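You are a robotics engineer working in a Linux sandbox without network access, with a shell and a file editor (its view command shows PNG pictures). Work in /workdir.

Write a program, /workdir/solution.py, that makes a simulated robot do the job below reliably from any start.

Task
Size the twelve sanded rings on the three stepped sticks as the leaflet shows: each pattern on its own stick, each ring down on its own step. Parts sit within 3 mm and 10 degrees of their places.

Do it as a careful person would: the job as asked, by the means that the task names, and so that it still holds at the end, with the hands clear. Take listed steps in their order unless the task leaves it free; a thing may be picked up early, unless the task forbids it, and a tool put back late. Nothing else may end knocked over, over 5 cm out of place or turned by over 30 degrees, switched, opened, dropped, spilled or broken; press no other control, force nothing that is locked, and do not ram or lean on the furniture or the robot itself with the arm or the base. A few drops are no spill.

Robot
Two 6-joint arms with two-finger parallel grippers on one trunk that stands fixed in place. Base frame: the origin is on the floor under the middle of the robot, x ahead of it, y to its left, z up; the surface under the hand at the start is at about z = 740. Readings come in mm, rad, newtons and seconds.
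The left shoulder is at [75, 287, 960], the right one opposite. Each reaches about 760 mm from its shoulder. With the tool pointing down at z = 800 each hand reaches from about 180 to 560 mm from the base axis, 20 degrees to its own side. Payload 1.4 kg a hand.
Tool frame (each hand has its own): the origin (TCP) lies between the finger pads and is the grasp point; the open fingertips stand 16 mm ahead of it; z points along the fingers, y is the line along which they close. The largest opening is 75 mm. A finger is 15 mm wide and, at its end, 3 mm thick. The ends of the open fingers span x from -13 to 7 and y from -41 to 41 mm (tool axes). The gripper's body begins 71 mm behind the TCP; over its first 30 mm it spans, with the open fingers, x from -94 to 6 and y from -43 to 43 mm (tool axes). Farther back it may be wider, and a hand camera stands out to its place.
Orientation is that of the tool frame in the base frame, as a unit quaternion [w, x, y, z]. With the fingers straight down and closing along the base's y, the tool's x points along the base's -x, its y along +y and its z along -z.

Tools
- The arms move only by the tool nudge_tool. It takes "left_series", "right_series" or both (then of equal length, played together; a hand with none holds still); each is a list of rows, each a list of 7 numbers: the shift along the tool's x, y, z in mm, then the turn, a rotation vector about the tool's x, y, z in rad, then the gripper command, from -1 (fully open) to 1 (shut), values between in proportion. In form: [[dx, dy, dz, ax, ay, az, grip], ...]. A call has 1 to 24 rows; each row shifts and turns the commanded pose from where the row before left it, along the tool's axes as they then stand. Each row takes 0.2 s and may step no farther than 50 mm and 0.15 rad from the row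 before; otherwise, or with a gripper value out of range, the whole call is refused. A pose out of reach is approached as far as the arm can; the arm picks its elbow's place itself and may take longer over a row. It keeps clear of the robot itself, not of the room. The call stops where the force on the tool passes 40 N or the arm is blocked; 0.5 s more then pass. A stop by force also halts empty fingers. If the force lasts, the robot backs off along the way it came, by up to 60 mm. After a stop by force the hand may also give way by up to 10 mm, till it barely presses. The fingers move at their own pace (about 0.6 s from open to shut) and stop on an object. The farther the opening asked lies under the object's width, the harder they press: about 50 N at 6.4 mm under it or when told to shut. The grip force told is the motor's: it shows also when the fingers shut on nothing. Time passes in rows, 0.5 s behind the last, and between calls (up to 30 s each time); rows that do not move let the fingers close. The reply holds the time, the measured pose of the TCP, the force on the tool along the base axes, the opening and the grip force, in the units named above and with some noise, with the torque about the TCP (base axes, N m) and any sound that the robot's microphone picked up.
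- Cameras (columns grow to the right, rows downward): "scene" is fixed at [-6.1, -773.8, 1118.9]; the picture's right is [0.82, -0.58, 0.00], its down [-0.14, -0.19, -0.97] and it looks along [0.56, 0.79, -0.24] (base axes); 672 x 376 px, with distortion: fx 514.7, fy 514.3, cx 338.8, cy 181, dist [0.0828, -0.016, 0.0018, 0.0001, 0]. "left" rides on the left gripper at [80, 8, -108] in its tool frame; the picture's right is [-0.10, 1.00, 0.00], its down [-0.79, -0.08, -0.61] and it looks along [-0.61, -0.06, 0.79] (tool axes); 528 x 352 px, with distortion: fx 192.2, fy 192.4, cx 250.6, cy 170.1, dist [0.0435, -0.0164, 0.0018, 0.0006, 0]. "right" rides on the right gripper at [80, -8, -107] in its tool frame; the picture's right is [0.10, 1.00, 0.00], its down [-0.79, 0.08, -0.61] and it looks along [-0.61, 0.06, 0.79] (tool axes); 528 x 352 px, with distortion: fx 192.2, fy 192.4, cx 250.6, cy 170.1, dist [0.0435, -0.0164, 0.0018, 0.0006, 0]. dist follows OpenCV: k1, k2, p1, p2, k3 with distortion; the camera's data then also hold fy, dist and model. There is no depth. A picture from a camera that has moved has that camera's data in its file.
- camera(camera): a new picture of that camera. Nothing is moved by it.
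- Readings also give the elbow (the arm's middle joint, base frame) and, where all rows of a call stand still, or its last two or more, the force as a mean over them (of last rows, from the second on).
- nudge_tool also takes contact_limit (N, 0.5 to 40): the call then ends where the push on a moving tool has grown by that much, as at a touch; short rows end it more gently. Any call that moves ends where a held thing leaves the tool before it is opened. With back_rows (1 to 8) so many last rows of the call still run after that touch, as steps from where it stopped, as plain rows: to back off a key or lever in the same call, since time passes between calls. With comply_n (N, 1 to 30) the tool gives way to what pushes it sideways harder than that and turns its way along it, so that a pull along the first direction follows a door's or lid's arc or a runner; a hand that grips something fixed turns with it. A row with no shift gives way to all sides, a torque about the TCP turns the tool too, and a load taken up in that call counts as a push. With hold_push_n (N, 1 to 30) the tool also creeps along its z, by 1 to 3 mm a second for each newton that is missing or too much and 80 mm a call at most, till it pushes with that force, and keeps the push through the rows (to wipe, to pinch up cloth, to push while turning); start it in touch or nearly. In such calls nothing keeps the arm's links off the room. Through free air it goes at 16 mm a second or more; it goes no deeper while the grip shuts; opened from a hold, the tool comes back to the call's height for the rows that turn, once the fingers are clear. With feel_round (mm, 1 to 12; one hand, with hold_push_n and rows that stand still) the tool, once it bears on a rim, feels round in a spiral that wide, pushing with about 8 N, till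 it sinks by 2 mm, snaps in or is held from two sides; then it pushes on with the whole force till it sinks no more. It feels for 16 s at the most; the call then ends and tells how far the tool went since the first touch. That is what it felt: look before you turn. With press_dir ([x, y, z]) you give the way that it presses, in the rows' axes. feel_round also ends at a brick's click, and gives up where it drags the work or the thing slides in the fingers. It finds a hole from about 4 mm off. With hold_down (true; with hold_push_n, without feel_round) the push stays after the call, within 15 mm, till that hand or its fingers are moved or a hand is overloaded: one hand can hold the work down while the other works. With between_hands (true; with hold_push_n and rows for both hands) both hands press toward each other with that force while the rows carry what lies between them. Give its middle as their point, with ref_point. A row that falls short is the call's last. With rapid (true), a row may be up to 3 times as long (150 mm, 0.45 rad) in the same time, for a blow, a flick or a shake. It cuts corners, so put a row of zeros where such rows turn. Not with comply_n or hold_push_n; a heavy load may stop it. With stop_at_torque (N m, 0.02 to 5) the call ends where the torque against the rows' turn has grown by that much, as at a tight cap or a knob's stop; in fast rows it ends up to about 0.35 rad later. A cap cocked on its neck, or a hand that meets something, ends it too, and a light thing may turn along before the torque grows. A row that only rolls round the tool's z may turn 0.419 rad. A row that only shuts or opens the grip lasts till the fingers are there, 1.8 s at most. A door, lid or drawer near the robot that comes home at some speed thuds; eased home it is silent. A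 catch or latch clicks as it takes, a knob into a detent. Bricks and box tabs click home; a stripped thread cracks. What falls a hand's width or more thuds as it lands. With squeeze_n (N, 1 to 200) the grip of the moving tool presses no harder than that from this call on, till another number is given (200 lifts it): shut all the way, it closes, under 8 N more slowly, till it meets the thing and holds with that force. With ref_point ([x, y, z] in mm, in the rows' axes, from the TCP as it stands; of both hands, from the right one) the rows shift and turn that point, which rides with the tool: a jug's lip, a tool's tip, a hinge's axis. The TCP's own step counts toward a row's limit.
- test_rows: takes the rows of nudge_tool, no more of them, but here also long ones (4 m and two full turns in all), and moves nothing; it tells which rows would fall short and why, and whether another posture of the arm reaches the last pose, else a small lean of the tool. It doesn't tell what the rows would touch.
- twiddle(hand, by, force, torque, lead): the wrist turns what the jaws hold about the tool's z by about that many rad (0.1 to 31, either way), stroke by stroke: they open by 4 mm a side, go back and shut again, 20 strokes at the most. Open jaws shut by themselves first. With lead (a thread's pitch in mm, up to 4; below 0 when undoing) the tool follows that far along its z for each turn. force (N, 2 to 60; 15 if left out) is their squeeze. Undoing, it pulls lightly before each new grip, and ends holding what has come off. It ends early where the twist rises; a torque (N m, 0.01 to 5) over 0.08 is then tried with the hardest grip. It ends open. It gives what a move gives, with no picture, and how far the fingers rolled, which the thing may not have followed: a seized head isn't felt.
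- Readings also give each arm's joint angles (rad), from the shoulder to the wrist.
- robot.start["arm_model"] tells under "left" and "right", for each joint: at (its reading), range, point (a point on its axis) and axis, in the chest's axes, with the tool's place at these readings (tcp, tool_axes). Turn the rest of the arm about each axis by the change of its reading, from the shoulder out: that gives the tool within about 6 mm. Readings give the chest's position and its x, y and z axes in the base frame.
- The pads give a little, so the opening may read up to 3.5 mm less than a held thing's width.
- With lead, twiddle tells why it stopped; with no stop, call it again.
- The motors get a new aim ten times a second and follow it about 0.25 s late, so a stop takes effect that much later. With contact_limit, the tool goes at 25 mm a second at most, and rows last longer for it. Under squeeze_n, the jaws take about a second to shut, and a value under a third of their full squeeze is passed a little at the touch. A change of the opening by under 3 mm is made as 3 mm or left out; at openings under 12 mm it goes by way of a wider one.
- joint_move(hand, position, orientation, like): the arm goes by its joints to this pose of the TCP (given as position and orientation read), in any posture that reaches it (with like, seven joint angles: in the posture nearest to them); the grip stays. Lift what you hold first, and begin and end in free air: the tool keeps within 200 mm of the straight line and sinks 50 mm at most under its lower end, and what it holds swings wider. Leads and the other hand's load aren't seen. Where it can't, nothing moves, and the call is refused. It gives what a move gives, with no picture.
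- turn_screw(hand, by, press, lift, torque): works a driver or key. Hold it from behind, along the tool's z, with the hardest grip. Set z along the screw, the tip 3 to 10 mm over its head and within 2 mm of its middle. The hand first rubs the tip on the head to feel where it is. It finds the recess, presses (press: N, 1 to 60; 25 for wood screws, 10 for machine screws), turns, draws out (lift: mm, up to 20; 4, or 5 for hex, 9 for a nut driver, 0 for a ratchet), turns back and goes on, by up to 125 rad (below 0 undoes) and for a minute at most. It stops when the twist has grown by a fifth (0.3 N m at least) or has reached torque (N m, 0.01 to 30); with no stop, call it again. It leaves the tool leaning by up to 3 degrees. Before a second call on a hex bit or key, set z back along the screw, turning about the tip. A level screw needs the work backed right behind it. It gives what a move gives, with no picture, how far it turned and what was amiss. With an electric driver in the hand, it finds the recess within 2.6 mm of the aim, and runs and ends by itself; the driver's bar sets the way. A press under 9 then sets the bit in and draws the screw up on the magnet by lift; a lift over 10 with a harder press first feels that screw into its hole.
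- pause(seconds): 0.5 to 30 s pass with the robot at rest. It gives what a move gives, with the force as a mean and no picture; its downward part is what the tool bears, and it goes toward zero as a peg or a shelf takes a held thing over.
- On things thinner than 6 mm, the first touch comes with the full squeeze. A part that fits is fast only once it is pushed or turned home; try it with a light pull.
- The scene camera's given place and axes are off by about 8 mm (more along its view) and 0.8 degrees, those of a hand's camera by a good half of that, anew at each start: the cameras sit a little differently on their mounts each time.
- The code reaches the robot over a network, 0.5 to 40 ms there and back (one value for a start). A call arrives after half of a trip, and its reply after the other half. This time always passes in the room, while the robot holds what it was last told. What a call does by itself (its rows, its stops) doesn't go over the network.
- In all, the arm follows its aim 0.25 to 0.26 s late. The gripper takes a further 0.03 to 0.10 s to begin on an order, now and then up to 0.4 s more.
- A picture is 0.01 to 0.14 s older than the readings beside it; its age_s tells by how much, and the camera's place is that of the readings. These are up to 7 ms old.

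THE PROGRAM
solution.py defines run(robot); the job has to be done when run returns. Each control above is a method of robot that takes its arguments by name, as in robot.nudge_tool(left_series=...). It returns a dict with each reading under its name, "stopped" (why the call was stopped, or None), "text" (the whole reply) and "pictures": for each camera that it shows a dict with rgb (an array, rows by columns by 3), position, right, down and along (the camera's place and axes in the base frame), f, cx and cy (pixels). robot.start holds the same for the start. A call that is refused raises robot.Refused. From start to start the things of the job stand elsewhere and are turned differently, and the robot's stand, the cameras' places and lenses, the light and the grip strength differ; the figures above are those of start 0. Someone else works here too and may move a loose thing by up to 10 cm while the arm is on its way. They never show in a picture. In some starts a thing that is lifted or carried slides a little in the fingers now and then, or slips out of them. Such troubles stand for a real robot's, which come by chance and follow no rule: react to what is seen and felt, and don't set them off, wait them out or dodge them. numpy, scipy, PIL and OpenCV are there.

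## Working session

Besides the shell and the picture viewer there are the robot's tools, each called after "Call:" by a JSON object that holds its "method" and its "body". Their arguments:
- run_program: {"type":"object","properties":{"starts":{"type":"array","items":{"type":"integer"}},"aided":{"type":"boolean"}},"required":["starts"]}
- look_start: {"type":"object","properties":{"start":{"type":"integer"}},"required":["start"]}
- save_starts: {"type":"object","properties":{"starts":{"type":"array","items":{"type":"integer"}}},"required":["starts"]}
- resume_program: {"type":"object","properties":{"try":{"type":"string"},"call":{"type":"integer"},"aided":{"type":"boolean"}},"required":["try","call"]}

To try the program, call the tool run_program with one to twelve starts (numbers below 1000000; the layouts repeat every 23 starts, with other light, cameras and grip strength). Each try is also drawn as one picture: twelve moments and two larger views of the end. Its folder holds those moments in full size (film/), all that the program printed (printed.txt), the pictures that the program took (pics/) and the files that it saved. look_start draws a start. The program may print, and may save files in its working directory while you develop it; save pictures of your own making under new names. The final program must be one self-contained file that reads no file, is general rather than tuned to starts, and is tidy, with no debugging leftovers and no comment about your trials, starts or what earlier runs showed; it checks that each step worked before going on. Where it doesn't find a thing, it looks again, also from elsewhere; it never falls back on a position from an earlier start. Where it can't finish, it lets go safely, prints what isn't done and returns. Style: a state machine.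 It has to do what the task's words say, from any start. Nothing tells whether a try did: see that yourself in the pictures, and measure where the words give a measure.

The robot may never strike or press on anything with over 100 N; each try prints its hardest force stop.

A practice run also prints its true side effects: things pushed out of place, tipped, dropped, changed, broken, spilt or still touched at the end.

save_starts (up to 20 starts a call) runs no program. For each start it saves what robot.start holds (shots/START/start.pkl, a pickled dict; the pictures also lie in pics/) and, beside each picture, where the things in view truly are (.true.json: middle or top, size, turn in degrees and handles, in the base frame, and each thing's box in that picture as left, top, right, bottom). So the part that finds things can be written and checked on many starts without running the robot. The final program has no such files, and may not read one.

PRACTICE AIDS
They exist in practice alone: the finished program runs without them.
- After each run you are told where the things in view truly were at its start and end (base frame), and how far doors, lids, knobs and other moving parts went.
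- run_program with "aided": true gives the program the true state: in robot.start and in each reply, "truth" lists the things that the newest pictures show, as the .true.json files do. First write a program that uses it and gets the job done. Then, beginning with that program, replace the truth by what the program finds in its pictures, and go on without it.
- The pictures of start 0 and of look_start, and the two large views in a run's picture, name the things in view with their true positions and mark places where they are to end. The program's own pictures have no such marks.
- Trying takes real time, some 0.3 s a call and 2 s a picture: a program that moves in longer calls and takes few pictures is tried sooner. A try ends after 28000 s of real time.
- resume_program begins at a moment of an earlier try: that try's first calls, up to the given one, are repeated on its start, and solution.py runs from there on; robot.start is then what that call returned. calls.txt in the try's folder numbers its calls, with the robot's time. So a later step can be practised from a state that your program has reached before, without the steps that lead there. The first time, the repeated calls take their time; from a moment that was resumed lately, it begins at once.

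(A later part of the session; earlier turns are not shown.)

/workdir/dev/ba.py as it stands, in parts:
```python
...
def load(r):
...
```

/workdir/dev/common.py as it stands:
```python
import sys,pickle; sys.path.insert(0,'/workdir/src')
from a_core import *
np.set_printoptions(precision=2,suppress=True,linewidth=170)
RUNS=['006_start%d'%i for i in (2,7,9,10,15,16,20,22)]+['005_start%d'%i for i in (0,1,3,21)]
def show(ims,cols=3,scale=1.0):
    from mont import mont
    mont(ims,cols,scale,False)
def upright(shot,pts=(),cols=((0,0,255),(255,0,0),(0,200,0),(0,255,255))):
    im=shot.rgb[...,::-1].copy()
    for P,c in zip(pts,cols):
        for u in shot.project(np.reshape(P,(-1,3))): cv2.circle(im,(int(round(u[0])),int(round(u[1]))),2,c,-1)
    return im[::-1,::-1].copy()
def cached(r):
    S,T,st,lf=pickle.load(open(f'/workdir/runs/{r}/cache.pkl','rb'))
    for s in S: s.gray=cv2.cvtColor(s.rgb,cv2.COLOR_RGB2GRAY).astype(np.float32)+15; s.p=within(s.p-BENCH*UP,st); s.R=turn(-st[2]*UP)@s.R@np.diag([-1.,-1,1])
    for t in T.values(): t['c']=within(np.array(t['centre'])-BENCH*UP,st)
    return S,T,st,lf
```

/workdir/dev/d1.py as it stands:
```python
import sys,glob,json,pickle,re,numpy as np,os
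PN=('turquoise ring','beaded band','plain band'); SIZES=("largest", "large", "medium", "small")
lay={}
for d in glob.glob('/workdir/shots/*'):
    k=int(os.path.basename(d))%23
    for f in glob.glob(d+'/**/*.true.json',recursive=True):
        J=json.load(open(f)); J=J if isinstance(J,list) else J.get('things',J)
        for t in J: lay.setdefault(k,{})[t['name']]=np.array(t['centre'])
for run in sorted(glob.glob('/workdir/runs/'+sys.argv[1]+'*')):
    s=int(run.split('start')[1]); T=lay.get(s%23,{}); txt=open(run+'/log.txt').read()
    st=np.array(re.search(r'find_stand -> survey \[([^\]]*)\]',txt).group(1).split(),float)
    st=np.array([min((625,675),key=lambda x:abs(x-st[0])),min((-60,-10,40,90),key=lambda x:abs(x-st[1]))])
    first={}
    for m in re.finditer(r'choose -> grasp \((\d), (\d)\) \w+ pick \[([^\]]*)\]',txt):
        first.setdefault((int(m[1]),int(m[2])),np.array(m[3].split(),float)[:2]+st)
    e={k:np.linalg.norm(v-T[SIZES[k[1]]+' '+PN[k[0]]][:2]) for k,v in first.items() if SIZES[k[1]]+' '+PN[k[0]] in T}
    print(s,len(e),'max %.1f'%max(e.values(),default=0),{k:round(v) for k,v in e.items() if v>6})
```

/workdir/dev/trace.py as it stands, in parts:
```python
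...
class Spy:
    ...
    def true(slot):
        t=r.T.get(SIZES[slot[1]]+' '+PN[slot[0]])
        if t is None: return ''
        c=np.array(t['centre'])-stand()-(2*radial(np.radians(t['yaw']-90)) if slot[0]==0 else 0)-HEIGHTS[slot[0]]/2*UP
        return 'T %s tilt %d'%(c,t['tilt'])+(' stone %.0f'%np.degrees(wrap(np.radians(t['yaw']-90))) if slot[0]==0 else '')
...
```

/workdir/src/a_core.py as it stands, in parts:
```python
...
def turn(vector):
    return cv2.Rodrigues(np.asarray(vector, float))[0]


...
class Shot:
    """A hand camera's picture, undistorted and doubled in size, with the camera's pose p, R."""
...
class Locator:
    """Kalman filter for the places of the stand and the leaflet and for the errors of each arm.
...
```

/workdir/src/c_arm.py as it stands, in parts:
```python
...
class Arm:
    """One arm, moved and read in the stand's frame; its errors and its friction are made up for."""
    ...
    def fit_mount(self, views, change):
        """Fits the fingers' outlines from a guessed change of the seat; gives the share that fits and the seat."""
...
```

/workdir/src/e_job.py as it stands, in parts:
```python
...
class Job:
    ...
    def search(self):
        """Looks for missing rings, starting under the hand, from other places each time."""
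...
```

Call:
{"method": "run_program", "body": {"starts": [1026,1033,1034,1035,1036,1037,1038,1039], "aided": false}}

```text
start 1026: the program ran to its end; ended at 871 s after 529 calls; force stops 0; side effects: none; picture: runs/025_start1026/film.png
truly, at the start (base frame, mm): largest plain band middle [356.0, 79.0, 745.0], turned 78.0 degrees; large plain band middle [465.0, -81.0, 745.0], turned 69.0 degrees; medium plain band middle [539.0, 55.0, 745.0], turned -164.0 degrees; small plain band middle [314.0, 136.0, 745.0], turned -112.0 degrees; largest beaded band middle [640.0, -200.0, 746.0], turned -117.0 degrees; large beaded band middle [551.0, 3.0, 747.0], turned -51.0 degrees; medium beaded band middle [449.0, 268.0, 746.0], turned -25.0 degrees; small beaded band middle [378.0, -138.0, 746.0], turned 165.0 degrees; largest turquoise ring middle [489.0, -151.0, 746.0], turned 133.0 degrees; large turquoise ring middle [480.0, 58.0, 746.0], turned 62.0 degrees; medium turquoise ring middle [497.0, 185.0, 746.0], turned -166.0 degrees; small turquoise ring middle [528.0, 139.0, 746.0], turned -42.0 degrees; emery drum middle [462.0, -445.0, 774.0], turned -90.0 degrees; brass thumb nut middle [557.0, -360.0, 748.0], turned 90.0 degrees; brass thumb nut middle [557.0, -418.0, 748.0], turned 90.0 degrees; steel flange middle [462.0, -505.0, 765.0], turned -90.0 degrees
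truly, at the end (base frame, mm): largest plain band middle [625.0, 75.0, 779.0], turned 89.0 degrees; large plain band middle [625.0, 75.0, 795.0], turned 91.0 degrees; medium plain band middle [625.0, 75.0, 812.0], turned -159.0 degrees; small plain band middle [625.0, 75.0, 829.0], turned -85.0 degrees; largest beaded band middle [625.0, -10.0, 780.0], turned -109.0 degrees; large beaded band middle [625.0, -10.0, 797.0], turned -41.0 degrees; medium beaded band middle [625.0, -10.0, 814.0], turned -46.0 degrees; small beaded band middle [625.0, -10.0, 831.0], turned 165.0 degrees; largest turquoise ring middle [623.0, -95.0, 779.0], turned -90.0 degrees; large turquoise ring middle [623.0, -95.0, 796.0], turned -87.0 degrees; medium turquoise ring middle [623.0, -95.0, 813.0], turned -88.0 degrees; small turquoise ring middle [623.0, -95.0, 830.0], turned -94.0 degrees; emery drum middle [462.0, -445.0, 774.0], turned -90.0 degrees; steel flange middle [462.0, -505.0, 765.0], turned -90.0 degrees; hard felt wheel middle [462.0, -570.0, 772.0], turned -90.0 degrees; brass thumb nut middle [557.0, -360.0, 748.0], turned 90.0 degrees
t 871 calls 530 cpu 41 {'aim': 16, 'set_down': 3, 'face_stone': 4, 'unwedge': 1}

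start 1033: the program ran to its end; ended at 872 s after 498 calls; force stops 0; side effects: none; picture: runs/025_start1033/film.png
truly, at the start (base frame, mm): largest plain band middle [367.0, 274.0, 745.0], turned -152.0 degrees; large plain band middle [341.0, 68.0, 745.0], turned 54.0 degrees; medium plain band middle [701.0, -88.0, 745.0], turned -127.0 degrees; small plain band middle [508.0, 402.0, 745.0], turned 63.0 degrees; largest beaded band middle [442.0, 183.0, 747.0], turned -9.0 degrees; large beaded band middle [347.0, -3.0, 746.0], turned -139.0 degrees; medium beaded band middle [450.0, 368.0, 746.0], turned -73.0 degrees; small beaded band middle [530.0, 85.0, 747.0], turned -121.0 degrees; largest turquoise ring middle [647.0, -155.0, 745.0], turned 93.0 degrees; large turquoise ring middle [321.0, 213.0, 745.0], turned 73.0 degrees; medium turquoise ring middle [598.0, 274.0, 745.0], turned 61.0 degrees; small turquoise ring middle [508.0, 272.0, 746.0], turned -139.0 degrees; emery drum middle [462.0, -345.0, 774.0], turned -90.0 degrees; steel flange middle [462.0, -405.0, 765.0], turned -90.0 degrees; brass thumb nut middle [557.0, -318.0, 748.0], turned 90.0 degrees; brass thumb nut middle [557.0, -260.0, 748.0], turned 90.0 degrees
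truly, at the end (base frame, mm): largest plain band middle [625.0, 175.0, 779.0], turned -155.0 degrees; large plain band middle [625.0, 175.0, 795.0], turned 80.0 degrees; medium plain band middle [625.0, 175.0, 812.0], turned -78.0 degrees; small plain band middle [625.0, 175.0, 829.0], turned 35.0 degrees; largest beaded band middle [625.0, 90.0, 780.0], turned -11.0 degrees; large beaded band middle [625.0, 90.0, 797.0], turned -113.0 degrees; medium beaded band middle [625.0, 90.0, 814.0], turned -106.0 degrees; small beaded band middle [625.0, 90.0, 831.0], turned -116.0 degrees; largest turquoise ring middle [623.0, 5.0, 779.0], turned -91.0 degrees; large turquoise ring middle [623.0, 5.0, 796.0], turned -91.0 degrees; medium turquoise ring middle [623.0, 5.0, 813.0], turned -91.0 degrees; small turquoise ring middle [623.0, 5.0, 830.0], turned -90.0 degrees; emery drum middle [462.0, -345.0, 774.0], turned -90.0 degrees; steel flange middle [462.0, -405.0, 765.0], turned -90.0 degrees; hard felt wheel middle [462.0, -470.0, 772.0], turned -90.0 degrees; black capacitor middle [557.0, -380.0, 756.0], turned -84.0 degrees
t 872 calls 499 cpu 52 {'aim': 19, 'set_down': 4, 'face_stone': 4, 'unwedge': 1}

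start 1034: the program ran to its end; ended at 818 s after 485 calls; force stops 0; side effects: none; picture: runs/025_start1034/film.png
truly, at the start (base frame, mm): largest plain band middle [376.0, -163.0, 745.0], turned -17.0 degrees; large plain band middle [638.0, -226.0, 745.0], turned 45.0 degrees; medium plain band middle [520.0, 112.0, 745.0], turned -92.0 degrees; small plain band middle [516.0, -84.0, 745.0], turned -84.0 degrees; largest beaded band middle [380.0, 81.0, 746.0], turned -19.0 degrees; large beaded band middle [542.0, 209.0, 747.0], turned -35.0 degrees; medium beaded band middle [583.0, 163.0, 747.0], turned -4.0 degrees; small beaded band middle [567.0, -268.0, 746.0], turned 92.0 degrees; largest turquoise ring middle [522.0, 54.0, 746.0], turned -60.0 degrees; large turquoise ring middle [419.0, -75.0, 745.0], turned -89.0 degrees; medium turquoise ring middle [372.0, 32.0, 745.0], turned -157.0 degrees; small turquoise ring middle [431.0, 99.0, 745.0], turned 62.0 degrees; emery drum middle [512.0, -395.0, 774.0], turned -90.0 degrees; brass thumb nut middle [607.0, -310.0, 748.0], turned 90.0 degrees; steel flange middle [512.0, -455.0, 765.0], turned -90.0 degrees
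truly, at the end (base frame, mm): largest plain band middle [675.0, 125.0, 779.0], turned 17.0 degrees; large plain band middle [675.0, 125.0, 795.0], turned 96.0 degrees; medium plain band middle [675.0, 125.0, 812.0], turned -81.0 degrees; small plain band middle [675.0, 125.0, 829.0], turned -60.0 degrees; largest beaded band middle [675.0, 40.0, 780.0], turned -2.0 degrees; large beaded band middle [675.0, 40.0, 797.0], turned -48.0 degrees; medium beaded band middle [675.0, 40.0, 814.0], turned -11.0 degrees; small beaded band middle [675.0, 40.0, 831.0], turned 147.0 degrees; largest turquoise ring middle [673.0, -44.0, 779.0], turned -92.0 degrees; large turquoise ring middle [673.0, -45.0, 796.0], turned -89.0 degrees; medium turquoise ring middle [673.0, -45.0, 813.0], turned -94.0 degrees; small turquoise ring middle [673.0, -45.0, 830.0], turned -90.0 degrees; emery drum middle [512.0, -395.0, 774.0], turned -90.0 degrees; steel flange middle [512.0, -455.0, 765.0], turned -90.0 degrees; hard felt wheel middle [512.0, -520.0, 772.0], turned -90.0 degrees; brass thumb nut middle [607.0, -368.0, 748.0], turned 90.0 degrees
t 818 calls 486 cpu 32 {'aim': 15, 'face_stone': 4, 'set_down': 3}

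start 1035: the program ran to its end; ended at 790 s after 456 calls; force stops 0; side effects: none; picture: runs/025_start1035/film.png
truly, at the start (base frame, mm): largest plain band middle [517.0, 121.0, 745.0], turned 99.0 degrees; large plain band middle [479.0, -122.0, 745.0], turned 105.0 degrees; medium plain band middle [482.0, 33.0, 745.0], turned -5.0 degrees; small plain band middle [521.0, 199.0, 745.0], turned -5.0 degrees; largest beaded band middle [365.0, -143.0, 746.0], turned 76.0 degrees; large beaded band middle [511.0, -321.0, 746.0], turned -103.0 degrees; medium beaded band middle [343.0, -96.0, 746.0], turned 87.0 degrees; small beaded band middle [496.0, -259.0, 746.0], turned 173.0 degrees; largest turquoise ring middle [623.0, -203.0, 745.0], turned 110.0 degrees; large turquoise ring middle [553.0, -63.0, 746.0], turned -72.0 degrees; medium turquoise ring middle [352.0, 63.0, 745.0], turned -132.0 degrees; small turquoise ring middle [322.0, -52.0, 745.0], turned 62.0 degrees; emery drum middle [462.0, -445.0, 774.0], turned -90.0 degrees; brass thumb nut middle [557.0, -360.0, 748.0], turned 90.0 degrees
truly, at the end (base frame, mm): largest plain band middle [625.0, 75.0, 779.0], turned 94.0 degrees; large plain band middle [625.0, 75.0, 795.0], turned 130.0 degrees; medium plain band middle [625.0, 75.0, 812.0], turned 2.0 degrees; small plain band middle [625.0, 75.0, 829.0], turned -15.0 degrees; largest beaded band middle [625.0, -10.0, 780.0], turned 75.0 degrees; large beaded band middle [625.0, -10.0, 797.0], turned -73.0 degrees; medium beaded band middle [625.0, -10.0, 814.0], turned 78.0 degrees; small beaded band middle [625.0, -10.0, 831.0], turned -167.0 degrees; largest turquoise ring middle [623.0, -95.0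, 779.0], turned -91.0 degrees; large turquoise ring middle [623.0, -95.0, 796.0], turned -84.0 degrees; medium turquoise ring middle [623.0, -95.0, 813.0], turned -90.0 degrees; small turquoise ring middle [623.0, -95.0, 830.0], turned -87.0 degrees; emery drum middle [462.0, -445.0, 774.0], turned -90.0 degrees; steel flange middle [462.0, -505.0, 765.0], turned -90.0 degrees; hard felt wheel middle [462.0, -570.0, 772.0], turned -90.0 degrees; brass thumb nut middle [557.0, -360.0, 748.0], turned 90.0 degrees
t 790 calls 457 cpu 29 {'aim': 14, 'set_down': 1, 'face_stone': 4, 'unwedge': 2, 'X unlocated': 1}

start 1036: the program ran to its end; ended at 734 s after 459 calls; force stops 0; side effects: none; picture: runs/025_start1036/film.png
truly, at the start (base frame, mm): largest plain band middle [381.0, 115.0, 745.0], turned 54.0 degrees; large plain band middle [538.0, -24.0, 745.0], turned -92.0 degrees; medium plain band middle [635.0, 271.0, 745.0], turned 118.0 degrees; small plain band middle [505.0, 140.0, 745.0], turned 141.0 degrees; largest beaded band middle [559.0, -182.0, 746.0], turned -6.0 degrees; large beaded band middle [565.0, 146.0, 747.0], turned -86.0 degrees; medium beaded band middle [521.0, 302.0, 747.0], turned 113.0 degrees; small beaded band middle [527.0, 240.0, 747.0], turned 22.0 degrees; largest turquoise ring middle [505.0, 42.0, 746.0], turned -180.0 degrees; large turquoise ring middle [425.0, 21.0, 745.0], turned -104.0 degrees; medium turquoise ring middle [428.0, 156.0, 745.0], turned -13.0 degrees; small turquoise ring middle [638.0, 339.0, 745.0], turned -66.0 degrees; emery drum middle [512.0, -345.0, 774.0], turned -90.0 degrees
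truly, at the end (base frame, mm): largest plain band middle [675.0, 175.0, 779.0], turned 107.0 degrees; large plain band middle [675.0, 175.0, 795.0], turned -71.0 degrees; medium plain band middle [675.0, 175.0, 812.0], turned 106.0 degrees; small plain band middle [675.0, 175.0, 829.0], turned 148.0 degrees; largest beaded band middle [675.0, 90.0, 780.0], turned 45.0 degrees; large beaded band middle [675.0, 90.0, 797.0], turned -87.0 degrees; medium beaded band middle [675.0, 90.0, 814.0], turned 93.0 degrees; small beaded band middle [675.0, 90.0, 831.0], turned 8.0 degrees; largest turquoise ring middle [673.0, 5.0, 779.0], turned -89.0 degrees; large turquoise ring middle [673.0, 5.0, 796.0], turned -93.0 degrees; medium turquoise ring middle [673.0, 5.0, 813.0], turned -89.0 degrees; small turquoise ring middle [673.0, 5.0, 830.0], turned -90.0 degrees; emery drum middle [512.0, -345.0, 774.0], turned -90.0 degrees; steel flange middle [512.0, -405.0, 765.0], turned -90.0 degrees; hard felt wheel middle [512.0, -470.0, 772.0], turned -90.0 degrees; black capacitor middle [607.0, -380.0, 756.0], turned -84.0 degrees
t 734 calls 460 cpu 25 {'aim': 14, 'face_stone': 4, 'set_down': 1, 'unwedge': 1}

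start 1037: the program ran to its end; ended at 824 s after 484 calls; force stops 0; side effects: none; picture: runs/025_start1037/film.png
truly, at the start (base frame, mm): largest plain band middle [517.0, 306.0, 745.0], turned -34.0 degrees; large plain band middle [323.0, -145.0, 745.0], turned 59.0 degrees; medium plain band middle [627.0, -344.0, 745.0], turned -63.0 degrees; small plain band middle [406.0, 197.0, 745.0], turned 146.0 degrees; largest beaded band middle [314.0, -59.0, 746.0], turned 85.0 degrees; large beaded band middle [438.0, -344.0, 746.0], turned -98.0 degrees; medium beaded band middle [384.0, 131.0, 746.0], turned -23.0 degrees; small beaded band middle [552.0, -14.0, 747.0], turned -53.0 degrees; largest turquoise ring middle [345.0, -191.0, 745.0], turned -1.0 degrees; large turquoise ring middle [358.0, 33.0, 745.0], turned 121.0 degrees; medium turquoise ring middle [599.0, -244.0, 745.0], turned -75.0 degrees; small turquoise ring middle [568.0, 209.0, 745.0], turned 22.0 degrees; emery drum middle [462.0, -495.0, 774.0], turned -90.0 degrees; brass thumb nut middle [557.0, -410.0, 748.0], turned 90.0 degrees; brass thumb nut middle [557.0, -468.0, 748.0], turned 90.0 degrees; steel flange middle [462.0, -555.0, 765.0], turned -90.0 degrees
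truly, at the end (base frame, mm): largest plain band middle [625.0, 25.0, 779.0], turned -73.0 degrees; large plain band middle [625.0, 25.0, 795.0], turned 86.0 degrees; medium plain band middle [625.0, 25.0, 812.0], turned -34.0 degrees; small plain band middle [625.0, 25.0, 829.0], turned 133.0 degrees; largest beaded band middle [625.0, -60.0, 780.0], turned 48.0 degrees; large beaded band middle [625.0, -60.0, 797.0], turned -66.0 degrees; medium beaded band middle [625.0, -60.0, 814.0], turned -50.0 degrees; small beaded band middle [625.0, -60.0, 831.0], turned -43.0 degrees; largest turquoise ring middle [623.0, -145.0, 779.0], turned -88.0 degrees; large turquoise ring middle [623.0, -145.0, 796.0], turned -92.0 degrees; medium turquoise ring middle [623.0, -145.0, 813.0], turned -92.0 degrees; small turquoise ring middle [623.0, -145.0, 830.0], turned -88.0 degrees; emery drum middle [462.0, -495.0, 774.0], turned -90.0 degrees; steel flange middle [462.0, -555.0, 765.0], turned -90.0 degrees; brass thumb nut middle [557.0, -410.0, 748.0], turned 90.0 degrees; brass thumb nut middle [557.0, -468.0, 748.0], turned 90.0 degrees
t 824 calls 485 cpu 33 {'aim': 14, 'face_stone': 4, 'set_down': 2}

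start 1038: the program ran to its end; ended at 723 s after 426 calls; force stops 0; side effects: none; picture: runs/025_start1038/film.png
truly, at the start (base frame, mm): largest plain band middle [515.0, 89.0, 745.0], turned -92.0 degrees; large plain band middle [384.0, 40.0, 745.0], turned -141.0 degrees; medium plain band middle [604.0, -251.0, 745.0], turned -134.0 degrees; small plain band middle [397.0, -146.0, 745.0], turned 176.0 degrees; largest beaded band middle [413.0, 232.0, 746.0], turned -21.0 degrees; large beaded band middle [340.0, -133.0, 746.0], turned 109.0 degrees; medium beaded band middle [488.0, 158.0, 747.0], turned 173.0 degrees; small beaded band middle [519.0, -79.0, 747.0], turned 4.0 degrees; largest turquoise ring middle [482.0, -150.0, 746.0], turned -98.0 degrees; large turquoise ring middle [664.0, -199.0, 745.0], turned -65.0 degrees; medium turquoise ring middle [372.0, -223.0, 745.0], turned -158.0 degrees; small turquoise ring middle [375.0, -74.0, 745.0], turned -114.0 degrees; emery drum middle [462.0, -445.0, 774.0], turned -90.0 degrees; steel flange middle [462.0, -505.0, 765.0], turned -90.0 degrees; hard felt wheel middle [462.0, -570.0, 772.0], turned -90.0 degrees; black capacitor middle [557.0, -480.0, 756.0], turned -84.0 degrees
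truly, at the end (base frame, mm): largest plain band middle [625.0, 75.0, 779.0], turned -88.0 degrees; large plain band middle [625.0, 75.0, 795.0], turned -122.0 degrees; medium plain band middle [625.0, 75.0, 812.0], turned -103.0 degrees; small plain band middle [625.0, 75.0, 829.0], turned -153.0 degrees; largest beaded band middle [625.0, -10.0, 780.0], turned -38.0 degrees; large beaded band middle [625.0, -10.0, 797.0], turned 137.0 degrees; medium beaded band middle [625.0, -10.0, 814.0], turned 161.0 degrees; small beaded band middle [625.0, -10.0, 831.0], turned 16.0 degrees; largest turquoise ring middle [623.0, -95.0, 779.0], turned -92.0 degrees; large turquoise ring middle [623.0, -95.0, 796.0], turned -92.0 degrees; medium turquoise ring middle [623.0, -95.0, 813.0], turned -93.0 degrees; small turquoise ring middle [623.0, -95.0, 830.0], turned -92.0 degrees; emery drum middle [462.0, -445.0, 774.0], turned -90.0 degrees; steel flange middle [462.0, -505.0, 765.0], turned -90.0 degrees; hard felt wheel middle [462.0, -570.0, 772.0], turned -90.0 degrees; brass thumb nut middle [557.0, -360.0, 748.0], turned 90.0 degrees
t 723 calls 427 cpu 21 {'aim': 12, 'face_stone': 4}

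start 1039: the program ran to its end; ended at 877 s after 508 calls; force stops 0; side effects: none; picture: runs/025_start1039/film.png
truly, at the start (base frame, mm): largest plain band middle [475.0, 176.0, 745.0], turned 146.0 degrees; large plain band middle [680.0, -205.0, 745.0], turned -25.0 degrees; medium plain band middle [374.0, -37.0, 745.0], turned 119.0 degrees; small plain band middle [405.0, -186.0, 745.0], turned 32.0 degrees; largest beaded band middle [551.0, 363.0, 746.0], turned 27.0 degrees; large beaded band middle [507.0, -155.0, 747.0], turned 170.0 degrees; medium beaded band middle [290.0, 66.0, 746.0], turned -54.0 degrees; small beaded band middle [504.0, -1.0, 747.0], turned 93.0 degrees; largest turquoise ring middle [412.0, -300.0, 745.0], turned 94.0 degrees; large turquoise ring middle [485.0, 99.0, 746.0], turned 147.0 degrees; medium turquoise ring middle [516.0, -56.0, 746.0], turned 116.0 degrees; small turquoise ring middle [374.0, 88.0, 745.0], turned -47.0 degrees; emery drum middle [462.0, -445.0, 774.0], turned -90.0 degrees; steel flange middle [462.0, -505.0, 765.0], turned -90.0 degrees; hard felt wheel middle [462.0, -570.0, 772.0], turned -90.0 degrees; black capacitor middle [557.0, -480.0, 756.0], turned -84.0 degrees
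truly, at the end (base frame, mm): largest plain band middle [625.0, 75.0, 779.0], turned 137.0 degrees; large plain band middle [625.0, 75.0, 795.0], turned -1.0 degrees; medium plain band middle [625.0, 75.0, 812.0], turned 146.0 degrees; small plain band middle [625.0, 75.0, 829.0], turned 66.0 degrees; largest beaded band middle [625.0, -10.0, 780.0], turned -25.0 degrees; large beaded band middle [625.0, -10.0, 797.0], turned -180.0 degrees; medium beaded band middle [625.0, -10.0, 814.0], turned -105.0 degrees; small beaded band middle [625.0, -10.0, 831.0], turned 90.0 degrees; largest turquoise ring middle [623.0, -95.0, 779.0], turned -90.0 degrees; large turquoise ring middle [623.0, -95.0, 796.0], turned -91.0 degrees; medium turquoise ring middle [623.0, -95.0, 813.0], turned -94.0 degrees; small turquoise ring middle [623.0, -95.0, 830.0], turned -93.0 degrees; emery drum middle [462.0, -445.0, 774.0], turned -90.0 degrees; steel flange middle [462.0, -505.0, 765.0], turned -90.0 degrees; hard felt wheel middle [462.0, -570.0, 772.0], turned -90.0 degrees; brass thumb nut middle [557.0, -360.0, 748.0], turned 90.0 degrees
t 877 calls 509 cpu 42 {'aim': 16, 'X unlocated': 1, 'set_down': 3, 'face_stone': 4, 'unwedge': 1}
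```

```bash
cd /workdir; grep -h "calib \|unlocated\|RAISED\|!!" runs/025_*/log.txt | cut -c1-140; grep -h -B3 -A3 "unwedge ->" runs/025_start1035/log.txt | cut -c1-170; python3 dev/d1.py 025 | tail -12
```

```text
6 13s    calib right True [ 1.6 -2.2 -0.2] 24.0
13 28s    calib left True [ 8.1 -1.2  1.3] 24.5
6 13s    calib right True [-0.7  0.7  7. ] 24.1
13 28s    calib left True [-0.2 -3.5 -6.9] 24.1
6 13s    calib right True [-1.9 -1.7 -1.9] 24.0
13 28s    calib left True [-6.4 -2.1 -1. ] 24.0
6 13s    calib right True [-3.3 -3.8 -3.9] 24.5
13 29s    calib left True [ 2.1 -0.8 -7.1] 23.9
365 641s    unlocated right [-304.3  -43.1   72. ]
6 14s    calib right True [ 3.  -3.9 -3.8] 24.0
13 29s    calib left True [ 1.2  1.7 -4.9] 24.0
6 13s    calib right True [-1.8 -2.5  7.4] 26.0
13 29s    calib left True [ 0.8 -2.8 -2.3] 23.9
6 13s    calib right True [ 2.2 -2.8 -3.9] 24.0
13 29s    calib left True [ 0.2  0.2 -7. ] 24.0
6 13s    calib right True [-0.1 -3.  -2.5] 26.0
13 29s    calib left True [ -2.7   0.9 -10.2] 24.2
63 116s    unlocated right [-214.2 -287.9   33.8]
158 292s seat -> check at [ 0.2 85.4 46.2] [-21.3  45.2] op 40.0 F 1 
160 295s    gauge z 47 w 25.0 off [ 0.2  1.6 -1.7]
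160 295s check -> unwedge at [ 0.2 86.6 45.3] [-21.1  44.7] op 25.0 F 4 
162 298s unwedge -> check at [-1.1 85.7 56.1] [-21.4  44.3] op 40.0 F 1 
168 306s    gauge z 47 w 22.0 off [-0.8 -0.  -2.6]
173 315s    gauge z 38 w 25.0 off [ 2.4 -0.7 -0.6]
175 318s check -> tick_off at [-33.3  97.4  53.2] [-21.5  44.8] op 40.0 F 2 
--
192 350s seat -> check at [  0.6 -85.4  59.8] [-14.8  45.1] op 38.0 F 2 
198 358s    gauge z 65 w 23.0 off [-1.   1.  -1.5]
198 358s check -> unwedge at [ -1.  -84.   63.9] [-14.5  44.9] op 23.0 F 1 
200 361s unwedge -> check at [ -2.6 -84.6  74.1] [-14.5  44.3] op 38.2 F 2 
203 366s    gauge z 65 w 19.6 off [0.7 2.5 0. ]
207 372s    gauge z 54 w 22.9 off [1.  1.1 0.1]
209 375s check -> face_stone at [-32.9 -78.2  69.3] [-14.7  44.7] op 38.0 F 2 
1026 12 max 2.0 {}
1033 12 max 2.9 {}
1034 12 max 2.2 {}
1035 12 max 2.4 {}
1036 12 max 2.1 {}
1037 12 max 4.3 {}
1038 12 max 2.3 {}
1039 12 max 2.3 {}
```

View /workdir/runs/025_start1026/film.png

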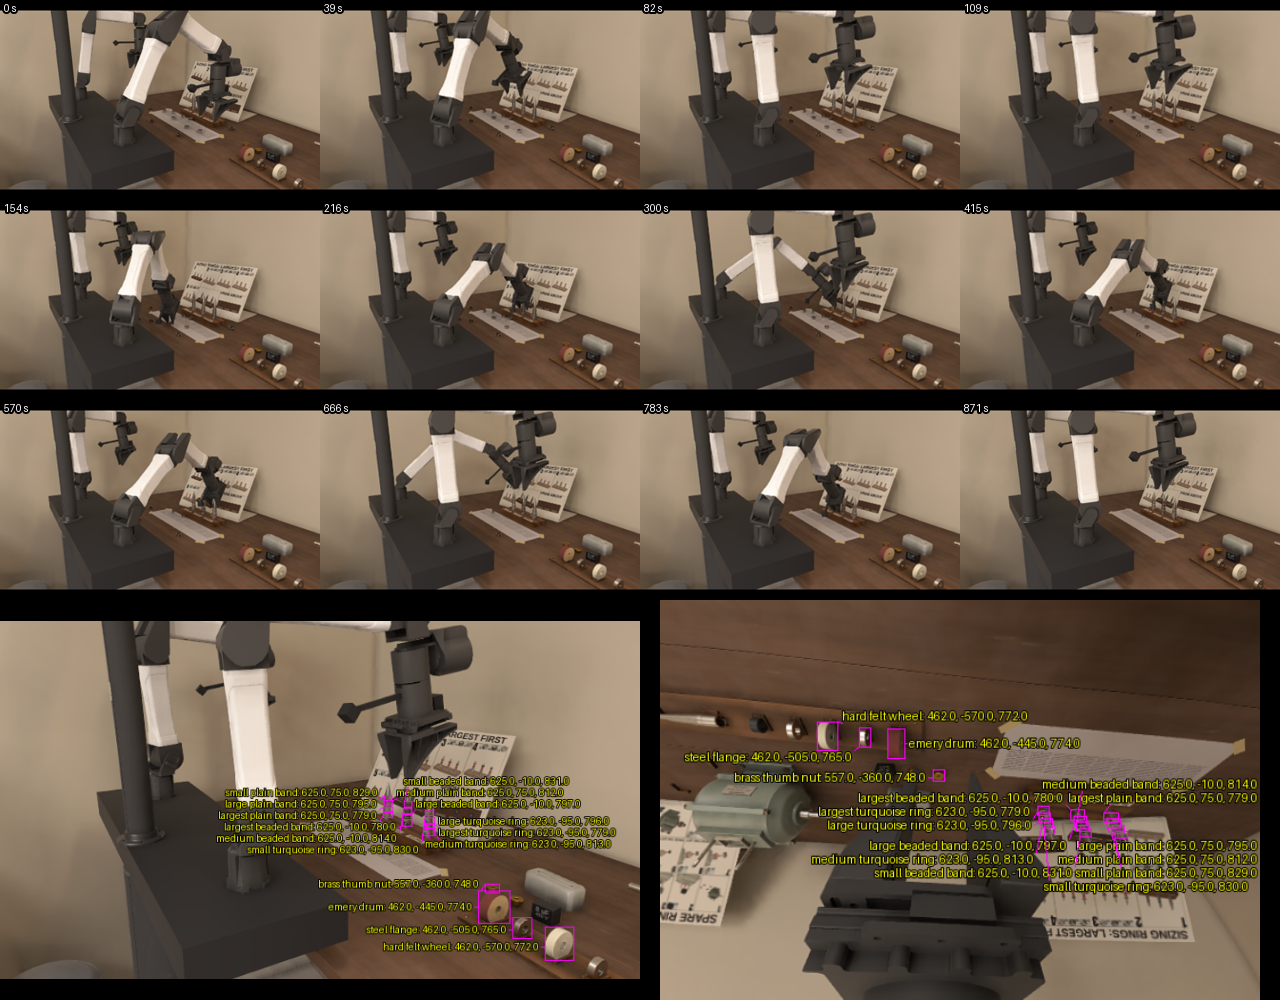

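```bash
cd /workdir; ls shots | sort -n | tr '\n' ' '; echo; grep -c joint_move runs/023_*/calls.txt | tr '\n' ' '; echo; grep -h "find_stand ->" runs/01[2-9]_*/log.txt runs/02*/log.txt | awk '{print $1}' | sort -n | uniq -c; ls shots/0 shots/0/pics; head -c 700 shots/0/pics/000_left.true.json
```

```text
0 1 2 3 4 5 6 7 8 9 10 11 12 13 14 15 16 17 18 19 20 21 22 
runs/023_start1021/calls.txt:0 runs/023_start1022/calls.txt:0 runs/023_start1023/calls.txt:0 runs/023_start1024/calls.txt:0 runs/023_start1025/calls.txt:0 runs/023_start1026/calls.txt:10 runs/023_start1027/calls.txt:1 runs/023_start1028/calls.txt:0 runs/023_start1029/calls.txt:0 runs/023_start1030/calls.txt:0 runs/023_start1031/calls.txt:0 runs/023_start1032/calls.txt:0 
     43 27
      8 29
      6 31
      4 35
      1 39
shots/0:
pics
start.pkl

shots/0/pics:
000_left.json
000_left.png
000_left.true.json
000_right.json
000_right.png
000_right.true.json
000_scene.json
000_scene.png
000_scene.true.json
{"time_s": 0.0, "things": [{"name": "largest plain band", "centre": [517.0, 121.0, 745.0], "size": [25.0, 25.0, 10.0], "yaw": 99.0, "tilt": 0, "foot_top_z": [740.0, 750.0], "box": [271, 176, 282, 185]}, {"name": "large plain band", "centre": [479.0, -122.0, 745.0], "size": [23.0, 23.0, 10.0], "yaw": 105.0, "tilt": 0, "foot_top_z": [740.0, 750.0], "box": [177, 173, 187, 182]}, {"name": "medium plain band", "centre": [482.0, 33.0, 745.0], "size": [21.0, 21.0, 10.0], "yaw": -5.0, "tilt": 0, "foot_top_z": [740.0, 750.0], "box": [237, 169, 245, 178]}, {"name": "small plain band", "centre": [521.0, 199.0, 745.0], "size": [19.0, 19.0, 10.0], "yaw": -5.0, "tilt": 0, "foot_top_z": [740.0, 750.0], "bo
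```

Call:
{"method": "save_starts", "body": {"starts": [2000,2001,2002,2003,2004,2005,2006,2007,2008,2009,2010,2011,2012,2013,2014,2015,2016,2017,2018,2019]}}

```text
shots/2000: start.pkl, pics/000_scene.true.json, pics/000_right.true.json, pics/000_left.true.json
shots/2001: start.pkl, pics/000_scene.true.json, pics/000_right.true.json, pics/000_left.true.json
shots/2002: start.pkl, pics/000_scene.true.json, pics/000_right.true.json, pics/000_left.true.json
shots/2003: start.pkl, pics/000_scene.true.json, pics/000_right.true.json, pics/000_left.true.json
shots/2004: start.pkl, pics/000_scene.true.json, pics/000_right.true.json, pics/000_left.true.json
shots/2005: start.pkl, pics/000_scene.true.json, pics/000_right.true.json, pics/000_left.true.json
shots/2006: start.pkl, pics/000_scene.true.json, pics/000_right.true.json, pics/000_left.true.json
shots/2007: start.pkl, pics/000_scene.true.json, pics/000_right.true.json, pics/000_left.true.json
shots/2008: start.pkl, pics/000_scene.true.json, pics/000_right.true.json, pics/000_left.true.json
shots/2009: start.pkl, pics/000_scene.true.json, pics/000_right.true.json, pics/000_left.true.json
shots/2010: start.pkl, pics/000_scene.true.json, pics/000_right.true.json, pics/000_left.true.json
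shots/2011: start.pkl, pics/000_scene.true.json, pics/000_right.true.json, pics/000_left.true.json
shots/2012: start.pkl, pics/000_scene.true.json, pics/000_right.true.json, pics/000_left.true.json
shots/2013: start.pkl, pics/000_scene.true.json, pics/000_right.true.json, pics/000_left.true.json
shots/2014: start.pkl, pics/000_scene.true.json, pics/000_right.true.json, pics/000_left.true.json
shots/2015: start.pkl, pics/000_scene.true.json, pics/000_right.true.json, pics/000_left.true.json
shots/2016: start.pkl, pics/000_scene.true.json, pics/000_right.true.json, pics/000_left.true.json
shots/2017: start.pkl, pics/000_scene.true.json, pics/000_right.true.json, pics/000_left.true.json
shots/2018: start.pkl, pics/000_scene.true.json, pics/000_right.true.json, pics/000_left.true.json
shots/2019: start.pkl, pics/000_scene.true.json, pics/000_right.true.json, pics/000_left.true.json
```

```bash
cd /workdir; grep -B14 -A14 joint_move runs/023_start1027/calls.txt | tr '\n' ';'; echo; python3 - <<'E'
import json,glob,re
fs=sorted(glob.glob('runs/023_start1027/pics/*.json'),key=lambda f:int(re.search(r'/(\d+)_',f.split('pics')[1])[1]))
for f in fs[27:]:
    d=json.load(open(f)); print(f.split('/')[-1][:-5],d.get('time_s'),[round(x) for x in d['position']],end='; ')
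E
```

```text
94 160.0 s nudge_tool;95 162.1 s nudge_tool;96 163.4 s nudge_tool;97 166.0 s nudge_tool;98 168.3 s nudge_tool;99 168.3 s camera;100 170.1 s nudge_tool;101 171.2 s nudge_tool;102 172.3 s nudge_tool;103 173.5 s nudge_tool;104 176.0 s nudge_tool;105 177.1 s nudge_tool;106 178.2 s nudge_tool;107 179.3 s nudge_tool;108 180.1 s joint_move;109 182.5 s nudge_tool;110 185.8 s nudge_tool;111 187.1 s nudge_tool;112 188.2 s nudge_tool;113 189.6 s nudge_tool;114 190.7 s nudge_tool;115 192.4 s nudge_tool;116 194.3 s nudge_tool;117 194.3 s camera;118 200.5 s nudge_tool;119 205.8 s nudge_tool;120 205.9 s camera;121 207.3 s nudge_tool;122 209.5 s nudge_tool;
069_left None [242, 231, 905]; 073_right None [382, -56, 850]; 085_right None [497, -189, 935]; 107_right None [464, -195, 844]; 111_left None [498, 166, 844]; 121_left None [506, 18, 910]; 141_left None [317, 74, 844]; 145_right None [316, -109, 848]; 155_right None [500, -121, 924]; 177_left None [246, 17, 845]; 186_left None [501, 92, 922]; 213_right None [496, -214, 851]; 227_right None [525, -88, 847]; 233_left None [356, 88, 845]; 238_right None [318, -99, 850]; 246_right None [500, -188, 935]; 264_right None [463, -195, 862]; 267_right None [234, -288, 847]; 278_right None [500, -117, 928]; 303_right None [353, -322, 848]; 312_right None [507, -49, 914]; 333_right None [377, -45, 849]; 343_right None [498, -186, 936]; 362_right None [466, -195, 880]; 364_right None [389, -16, 849]; 372_right None [500, -121, 924]; 394_left None [263, 113, 844]; 402_left None [503, 91, 923]; 432_right None [380, -95, 850]; 441_right None [504, -201, 936]; 459_right None [469, -209, 897]; 462_right None [243, 1, 847]; 470_right None [502, -121, 925]; 487_right None [370, -264, 847]; 495_right None [505, -50, 914]; 
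```

Call:
{"method": "save_starts", "body": {"starts": [2020,2021,2022,2023,2024,2025,2026,2027,2028,2029,2030,2031,2032,2033,2034,2035,2036,2037,2038,2039]}}

```text
shots/2020: start.pkl, pics/000_scene.true.json, pics/000_right.true.json, pics/000_left.true.json
shots/2021: start.pkl, pics/000_scene.true.json, pics/000_right.true.json, pics/000_left.true.json
shots/2022: start.pkl, pics/000_scene.true.json, pics/000_right.true.json, pics/000_left.true.json
shots/2023: start.pkl, pics/000_scene.true.json, pics/000_right.true.json, pics/000_left.true.json
shots/2024: start.pkl, pics/000_scene.true.json, pics/000_right.true.json, pics/000_left.true.json
shots/2025: start.pkl, pics/000_scene.true.json, pics/000_right.true.json, pics/000_left.true.json
shots/2026: start.pkl, pics/000_scene.true.json, pics/000_right.true.json, pics/000_left.true.json
shots/2027: start.pkl, pics/000_scene.true.json, pics/000_right.true.json, pics/000_left.true.json
shots/2028: start.pkl, pics/000_scene.true.json, pics/000_right.true.json, pics/000_left.true.json
shots/2029: start.pkl, pics/000_scene.true.json, pics/000_right.true.json, pics/000_left.true.json
shots/2030: start.pkl, pics/000_scene.true.json, pics/000_right.true.json, pics/000_left.true.json
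shots/2031: start.pkl, pics/000_scene.true.json, pics/000_right.true.json, pics/000_left.true.json
shots/2032: start.pkl, pics/000_scene.true.json, pics/000_right.true.json, pics/000_left.true.json
shots/2033: start.pkl, pics/000_scene.true.json, pics/000_right.true.json, pics/000_left.true.json
shots/2034: start.pkl, pics/000_scene.true.json, pics/000_right.true.json, pics/000_left.true.json
shots/2035: start.pkl, pics/000_scene.true.json, pics/000_right.true.json, pics/000_left.true.json
shots/2036: start.pkl, pics/000_scene.true.json, pics/000_right.true.json, pics/000_left.true.json
shots/2037: start.pkl, pics/000_scene.true.json, pics/000_right.true.json, pics/000_left.true.json
shots/2038: start.pkl, pics/000_scene.true.json, pics/000_right.true.json, pics/000_left.true.json
shots/2039: start.pkl, pics/000_scene.true.json, pics/000_right.true.json, pics/000_left.true.json
```

Call:
{"method": "save_starts", "body": {"starts": [2040,2041,2042,2043,2044,2045,2046,2047,2048,2049,2050,2051,2052,2053,2054,2055,2056,2057,2058,2059]}}

```text
shots/2040: start.pkl, pics/000_scene.true.json, pics/000_right.true.json, pics/000_left.true.json
shots/2041: start.pkl, pics/000_scene.true.json, pics/000_right.true.json, pics/000_left.true.json
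shots/2042: start.pkl, pics/000_scene.true.json, pics/000_right.true.json, pics/000_left.true.json
shots/2043: start.pkl, pics/000_scene.true.json, pics/000_right.true.json, pics/000_left.true.json
shots/2044: start.pkl, pics/000_scene.true.json, pics/000_right.true.json, pics/000_left.true.json
shots/2045: start.pkl, pics/000_scene.true.json, pics/000_right.true.json, pics/000_left.true.json
shots/2046: start.pkl, pics/000_scene.true.json, pics/000_right.true.json, pics/000_left.true.json
shots/2047: start.pkl, pics/000_scene.true.json, pics/000_right.true.json, pics/000_left.true.json
shots/2048: start.pkl, pics/000_scene.true.json, pics/000_right.true.json, pics/000_left.true.json
shots/2049: start.pkl, pics/000_scene.true.json, pics/000_right.true.json, pics/000_left.true.json
shots/2050: start.pkl, pics/000_scene.true.json, pics/000_right.true.json, pics/000_left.true.json
shots/2051: start.pkl, pics/000_scene.true.json, pics/000_right.true.json, pics/000_left.true.json
shots/2052: start.pkl, pics/000_scene.true.json, pics/000_right.true.json, pics/000_left.true.json
shots/2053: start.pkl, pics/000_scene.true.json, pics/000_right.true.json, pics/000_left.true.json
shots/2054: start.pkl, pics/000_scene.true.json, pics/000_right.true.json, pics/000_left.true.json
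shots/2055: start.pkl, pics/000_scene.true.json, pics/000_right.true.json, pics/000_left.true.json
shots/2056: start.pkl, pics/000_scene.true.json, pics/000_right.true.json, pics/000_left.true.json
shots/2057: start.pkl, pics/000_scene.true.json, pics/000_right.true.json, pics/000_left.true.json
shots/2058: start.pkl, pics/000_scene.true.json, pics/000_right.true.json, pics/000_left.true.json
shots/2059: start.pkl, pics/000_scene.true.json, pics/000_right.true.json, pics/000_left.true.json
```

Call:
{"method": "save_starts", "body": {"starts": [2060,2061,2062,2063,2064,2065,2066,2067,2068,2069,2070,2071,2072,2073,2074,2075,2076,2077,2078,2079]}}

```text
shots/2060: start.pkl, pics/000_scene.true.json, pics/000_right.true.json, pics/000_left.true.json
shots/2061: start.pkl, pics/000_scene.true.json, pics/000_right.true.json, pics/000_left.true.json
shots/2062: start.pkl, pics/000_scene.true.json, pics/000_right.true.json, pics/000_left.true.json
shots/2063: start.pkl, pics/000_scene.true.json, pics/000_right.true.json, pics/000_left.true.json
shots/2064: start.pkl, pics/000_scene.true.json, pics/000_right.true.json, pics/000_left.true.json
shots/2065: start.pkl, pics/000_scene.true.json, pics/000_right.true.json, pics/000_left.true.json
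shots/2066: start.pkl, pics/000_scene.true.json, pics/000_right.true.json, pics/000_left.true.json
shots/2067: start.pkl, pics/000_scene.true.json, pics/000_right.true.json, pics/000_left.true.json
shots/2068: start.pkl, pics/000_scene.true.json, pics/000_right.true.json, pics/000_left.true.json
shots/2069: start.pkl, pics/000_scene.true.json, pics/000_right.true.json, pics/000_left.true.json
shots/2070: start.pkl, pics/000_scene.true.json, pics/000_right.true.json, pics/000_left.true.json
shots/2071: start.pkl, pics/000_scene.true.json, pics/000_right.true.json, pics/000_left.true.json
shots/2072: start.pkl, pics/000_scene.true.json, pics/000_right.true.json, pics/000_left.true.json
shots/2073: start.pkl, pics/000_scene.true.json, pics/000_right.true.json, pics/000_left.true.json
shots/2074: start.pkl, pics/000_scene.true.json, pics/000_right.true.json, pics/000_left.true.json
shots/2075: start.pkl, pics/000_scene.true.json, pics/000_right.true.json, pics/000_left.true.json
shots/2076: start.pkl, pics/000_scene.true.json, pics/000_right.true.json, pics/000_left.true.json
shots/2077: start.pkl, pics/000_scene.true.json, pics/000_right.true.json, pics/000_left.true.json
shots/2078: start.pkl, pics/000_scene.true.json, pics/000_right.true.json, pics/000_left.true.json
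shots/2079: start.pkl, pics/000_scene.true.json, pics/000_right.true.json, pics/000_left.true.json
```

Call:
{"method": "save_starts", "body": {"starts": [2080,2081,2082,2083,2084,2085,2086,2087,2088,2089,2090,2091,2092,2093,2094,2095,2096,2097,2098,2099]}}

```text
shots/2080: start.pkl, pics/000_scene.true.json, pics/000_right.true.json, pics/000_left.true.json
shots/2081: start.pkl, pics/000_scene.true.json, pics/000_right.true.json, pics/000_left.true.json
shots/2082: start.pkl, pics/000_scene.true.json, pics/000_right.true.json, pics/000_left.true.json
shots/2083: start.pkl, pics/000_scene.true.json, pics/000_right.true.json, pics/000_left.true.json
shots/2084: start.pkl, pics/000_scene.true.json, pics/000_right.true.json, pics/000_left.true.json
shots/2085: start.pkl, pics/000_scene.true.json, pics/000_right.true.json, pics/000_left.true.json
shots/2086: start.pkl, pics/000_scene.true.json, pics/000_right.true.json, pics/000_left.true.json
shots/2087: start.pkl, pics/000_scene.true.json, pics/000_right.true.json, pics/000_left.true.json
shots/2088: start.pkl, pics/000_scene.true.json, pics/000_right.true.json, pics/000_left.true.json
shots/2089: start.pkl, pics/000_scene.true.json, pics/000_right.true.json, pics/000_left.true.json
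shots/2090: start.pkl, pics/000_scene.true.json, pics/000_right.true.json, pics/000_left.true.json
shots/2091: start.pkl, pics/000_scene.true.json, pics/000_right.true.json, pics/000_left.true.json
shots/2092: start.pkl, pics/000_scene.true.json, pics/000_right.true.json, pics/000_left.true.json
shots/2093: start.pkl, pics/000_scene.true.json, pics/000_right.true.json, pics/000_left.true.json
shots/2094: start.pkl, pics/000_scene.true.json, pics/000_right.true.json, pics/000_left.true.json
shots/2095: start.pkl, pics/000_scene.true.json, pics/000_right.true.json, pics/000_left.true.json
shots/2096: start.pkl, pics/000_scene.true.json, pics/000_right.true.json, pics/000_left.true.json
shots/2097: start.pkl, pics/000_scene.true.json, pics/000_right.true.json, pics/000_left.true.json
shots/2098: start.pkl, pics/000_scene.true.json, pics/000_right.true.json, pics/000_left.true.json
shots/2099: start.pkl, pics/000_scene.true.json, pics/000_right.true.json, pics/000_left.true.json
```

```bash
cd /workdir; cat > dev/g6.py <<'E'
from common import *
from c_arm import *
import glob,json
from scipy.optimize import least_squares
class FR:
    def __init__(s,start): s.start=start
def stats(st,T):
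    o={}
    for s in ('left','right'):
        pic=st['pictures'][s]; rgb=pic['rgb'].astype(np.float32); g=rgb.mean(2)
        br=np.percentile(g,92); m=rgb[g>np.percentile(g,85)].mean(0); lap=cv2.Laplacian(g,cv2.CV_32F)
        noise=np.median(np.abs(lap[(g>np.percentile(g,40))&(g<np.percentile(g,70))]))
        gr=np.hypot(*np.gradient(g)); g2=np.hypot(*np.gradient(cv2.GaussianBlur(g,(0,0),1.5))); k=g2>np.percentile(g2,98.5)
        a=Arm(FR(st),s,Locator()); views=[(Shot(pic),st[s+'_opening'])]
        sh,mt=max((a.fit_mount(views,np.r_[x,0,0,0,0.]) for x in product(range(-12,13,6),repeat=2)),key=lambda f:f[0]); ch=(mt[0]-a.mount[0])@a.mount[1]
        err=[np.nan]*3
        if T:
            P=np.array([t['centre'] for t in T[s] if 'band' in t['name'] or 'turq' in t['name']]); B=np.array([t['box'] for t in T[s] if 'band' in t['name'] or 'turq' in t['name']],float)
            if len(P)>4:
                uv=(B[:,:2]+B[:,2:])/2; K=np.array([[pic['f'],0,pic['cx']],[0,pic['fy'],pic['cy']],[0,0,1]]); R=np.array([pic['right'],pic['down'],pic['along']])
                def res(r):
                    X=(P-pic['position'])@turn(r)@R.T; return (cv2.projectPoints(X,np.zeros(3),np.zeros(3),K,np.array(pic['dist'],float))[0][:,0]-uv).ravel()
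                err=np.degrees(least_squares(res,np.zeros(3),loss='soft_l1').x)
        o[s]=[br,np.log(m[1]/m[0]),np.log(m[2]/m[0]),noise,(gr[k].mean()/g2[k].mean()),pic['f'],*(ch if sh>.5 else [np.nan]*3),*err]
    return o
N='bright g/r b/r noise sharp f mx my mz rx ry rz'.split(); new={}
for n in range(2000,2100):
    st=pickle.load(open(f'/workdir/shots/{n}/start.pkl','rb')); T={s:json.load(open(f'/workdir/shots/{n}/pics/000_{s}.true.json'))['things'] for s in ('left','right')}
    for s,v in stats(st,T).items(): new[n,s]=v
old={}
for run,(st,V) in pickle.load(open('calib.pkl','rb')).items():
    for s,v in stats(st,None).items(): old[run,s]=v
A=np.array(list(new.values())); O=np.array(list(old.values())); K=list(new)
for j,nm in enumerate(N):
    ok=np.flatnonzero(~np.isnan(A[:,j])); o=ok[np.argsort(A[ok,j])]; f=lambda i:'%d%s %.2f'%(K[i][0],K[i][1][0],A[i,j])
    print('%-6s'%nm,'run: %.2f..%.2f'%(O[:,j].min(),O[:,j].max()) if j<6 else 'n %d sd %.2f'%(len(ok),A[ok,j].std()),'| low',[f(i) for i in o[:3]],'high',[f(i) for i in o[-3:]])
E
cd dev; python3 g6.py
```

```text
Traceback (most recent call last):
  File "/workdir/dev/g6.py", line 29, in <module>
    for s,v in stats(st,T).items(): new[n,s]=v
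               ~~~~~^^^^^^
  File "/workdir/dev/g6.py", line 18, in stats
    P=np.array([t['centre'] for t in T[s] if 'band' in t['name'] or 'turq' in t['name']]); B=np.array([t['box'] for t in T[s] if 'band' in t['name'] or 'turq' in t['name']],float)
                                                                                                       ~^^^^^^^
KeyError: 'box'
```

```bash
cd /workdir/dev; sed -i "s/T={s:json.load(open(f'\/workdir\/shots\/{n}\/pics\/000_{s}.true.json'))\['things'\] for s/T={s:[t for t in json.load(open(f'\/workdir\/shots\/{n}\/pics\/000_{s}.true.json'))['things'] if 'box' in t] for s/" g6.py; python3 g6.py
```

```text
bright run: 158.00..253.00 | low ['2046r 143.33', '2006r 150.33', '2086r 152.33'] high ['2092r 232.67', '2080l 246.33', '2087l 246.67']
g/r    run: -0.14..-0.00 | low ['2032l -0.21', '2002l -0.19', '2012l -0.13'] high ['2083r -0.02', '2070r -0.01', '2040l -0.01']
b/r    run: -0.31..-0.03 | low ['2032l -0.42', '2002l -0.40', '2012l -0.34'] high ['2011l -0.08', '2087l -0.07', '2040l -0.07']
noise  run: 1.67..5.33 | low ['2053l 1.67', '2052l 1.67', '2046r 1.67'] high ['2007r 5.33', '2003l 5.67', '2064l 5.67']
sharp  run: 1.47..2.00 | low ['2055l 1.46', '2001l 1.46', '2022l 1.47'] high ['2089r 1.97', '2058l 2.02', '2063r 2.03']
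f      run: 192.20..192.20 | low ['2000l 192.20', '2000r 192.20', '2001l 192.20'] high ['2098r 192.20', '2099l 192.20', '2099r 192.20']
mx     n 159 sd 3.03 | low ['2065r -6.36', '2085r -5.68', '2016r -5.41'] high ['2079l 7.52', '2001l 8.86', '2028l 9.60']
my     n 159 sd 2.90 | low ['2004r -7.26', '2072l -6.40', '2014r -5.87'] high ['2028l 6.24', '2001l 6.60', '2005r 8.69']
mz     n 159 sd 7.14 | low ['2028l -31.99', '2073l -29.86', '2093l -29.02'] high ['2007r 10.90', '2030r 11.43', '2072r 15.61']
rx     n 196 sd 1.80 | low ['2063l -5.07', '2017l -4.99', '2086l -4.72'] high ['2034l 3.75', '2050l 3.92', '2003r 3.97']
ry     n 196 sd 1.37 | low ['2009l -3.07', '2055l -2.99', '2050r -2.93'] high ['2044r 3.00', '2048l 3.19', '2026r 3.37']
rz     n 196 sd 1.99 | low ['2021r -4.22', '2067r -3.91', '2044r -3.79'] high ['2030r 4.59', '2076r 4.81', '2099r 4.86']
```

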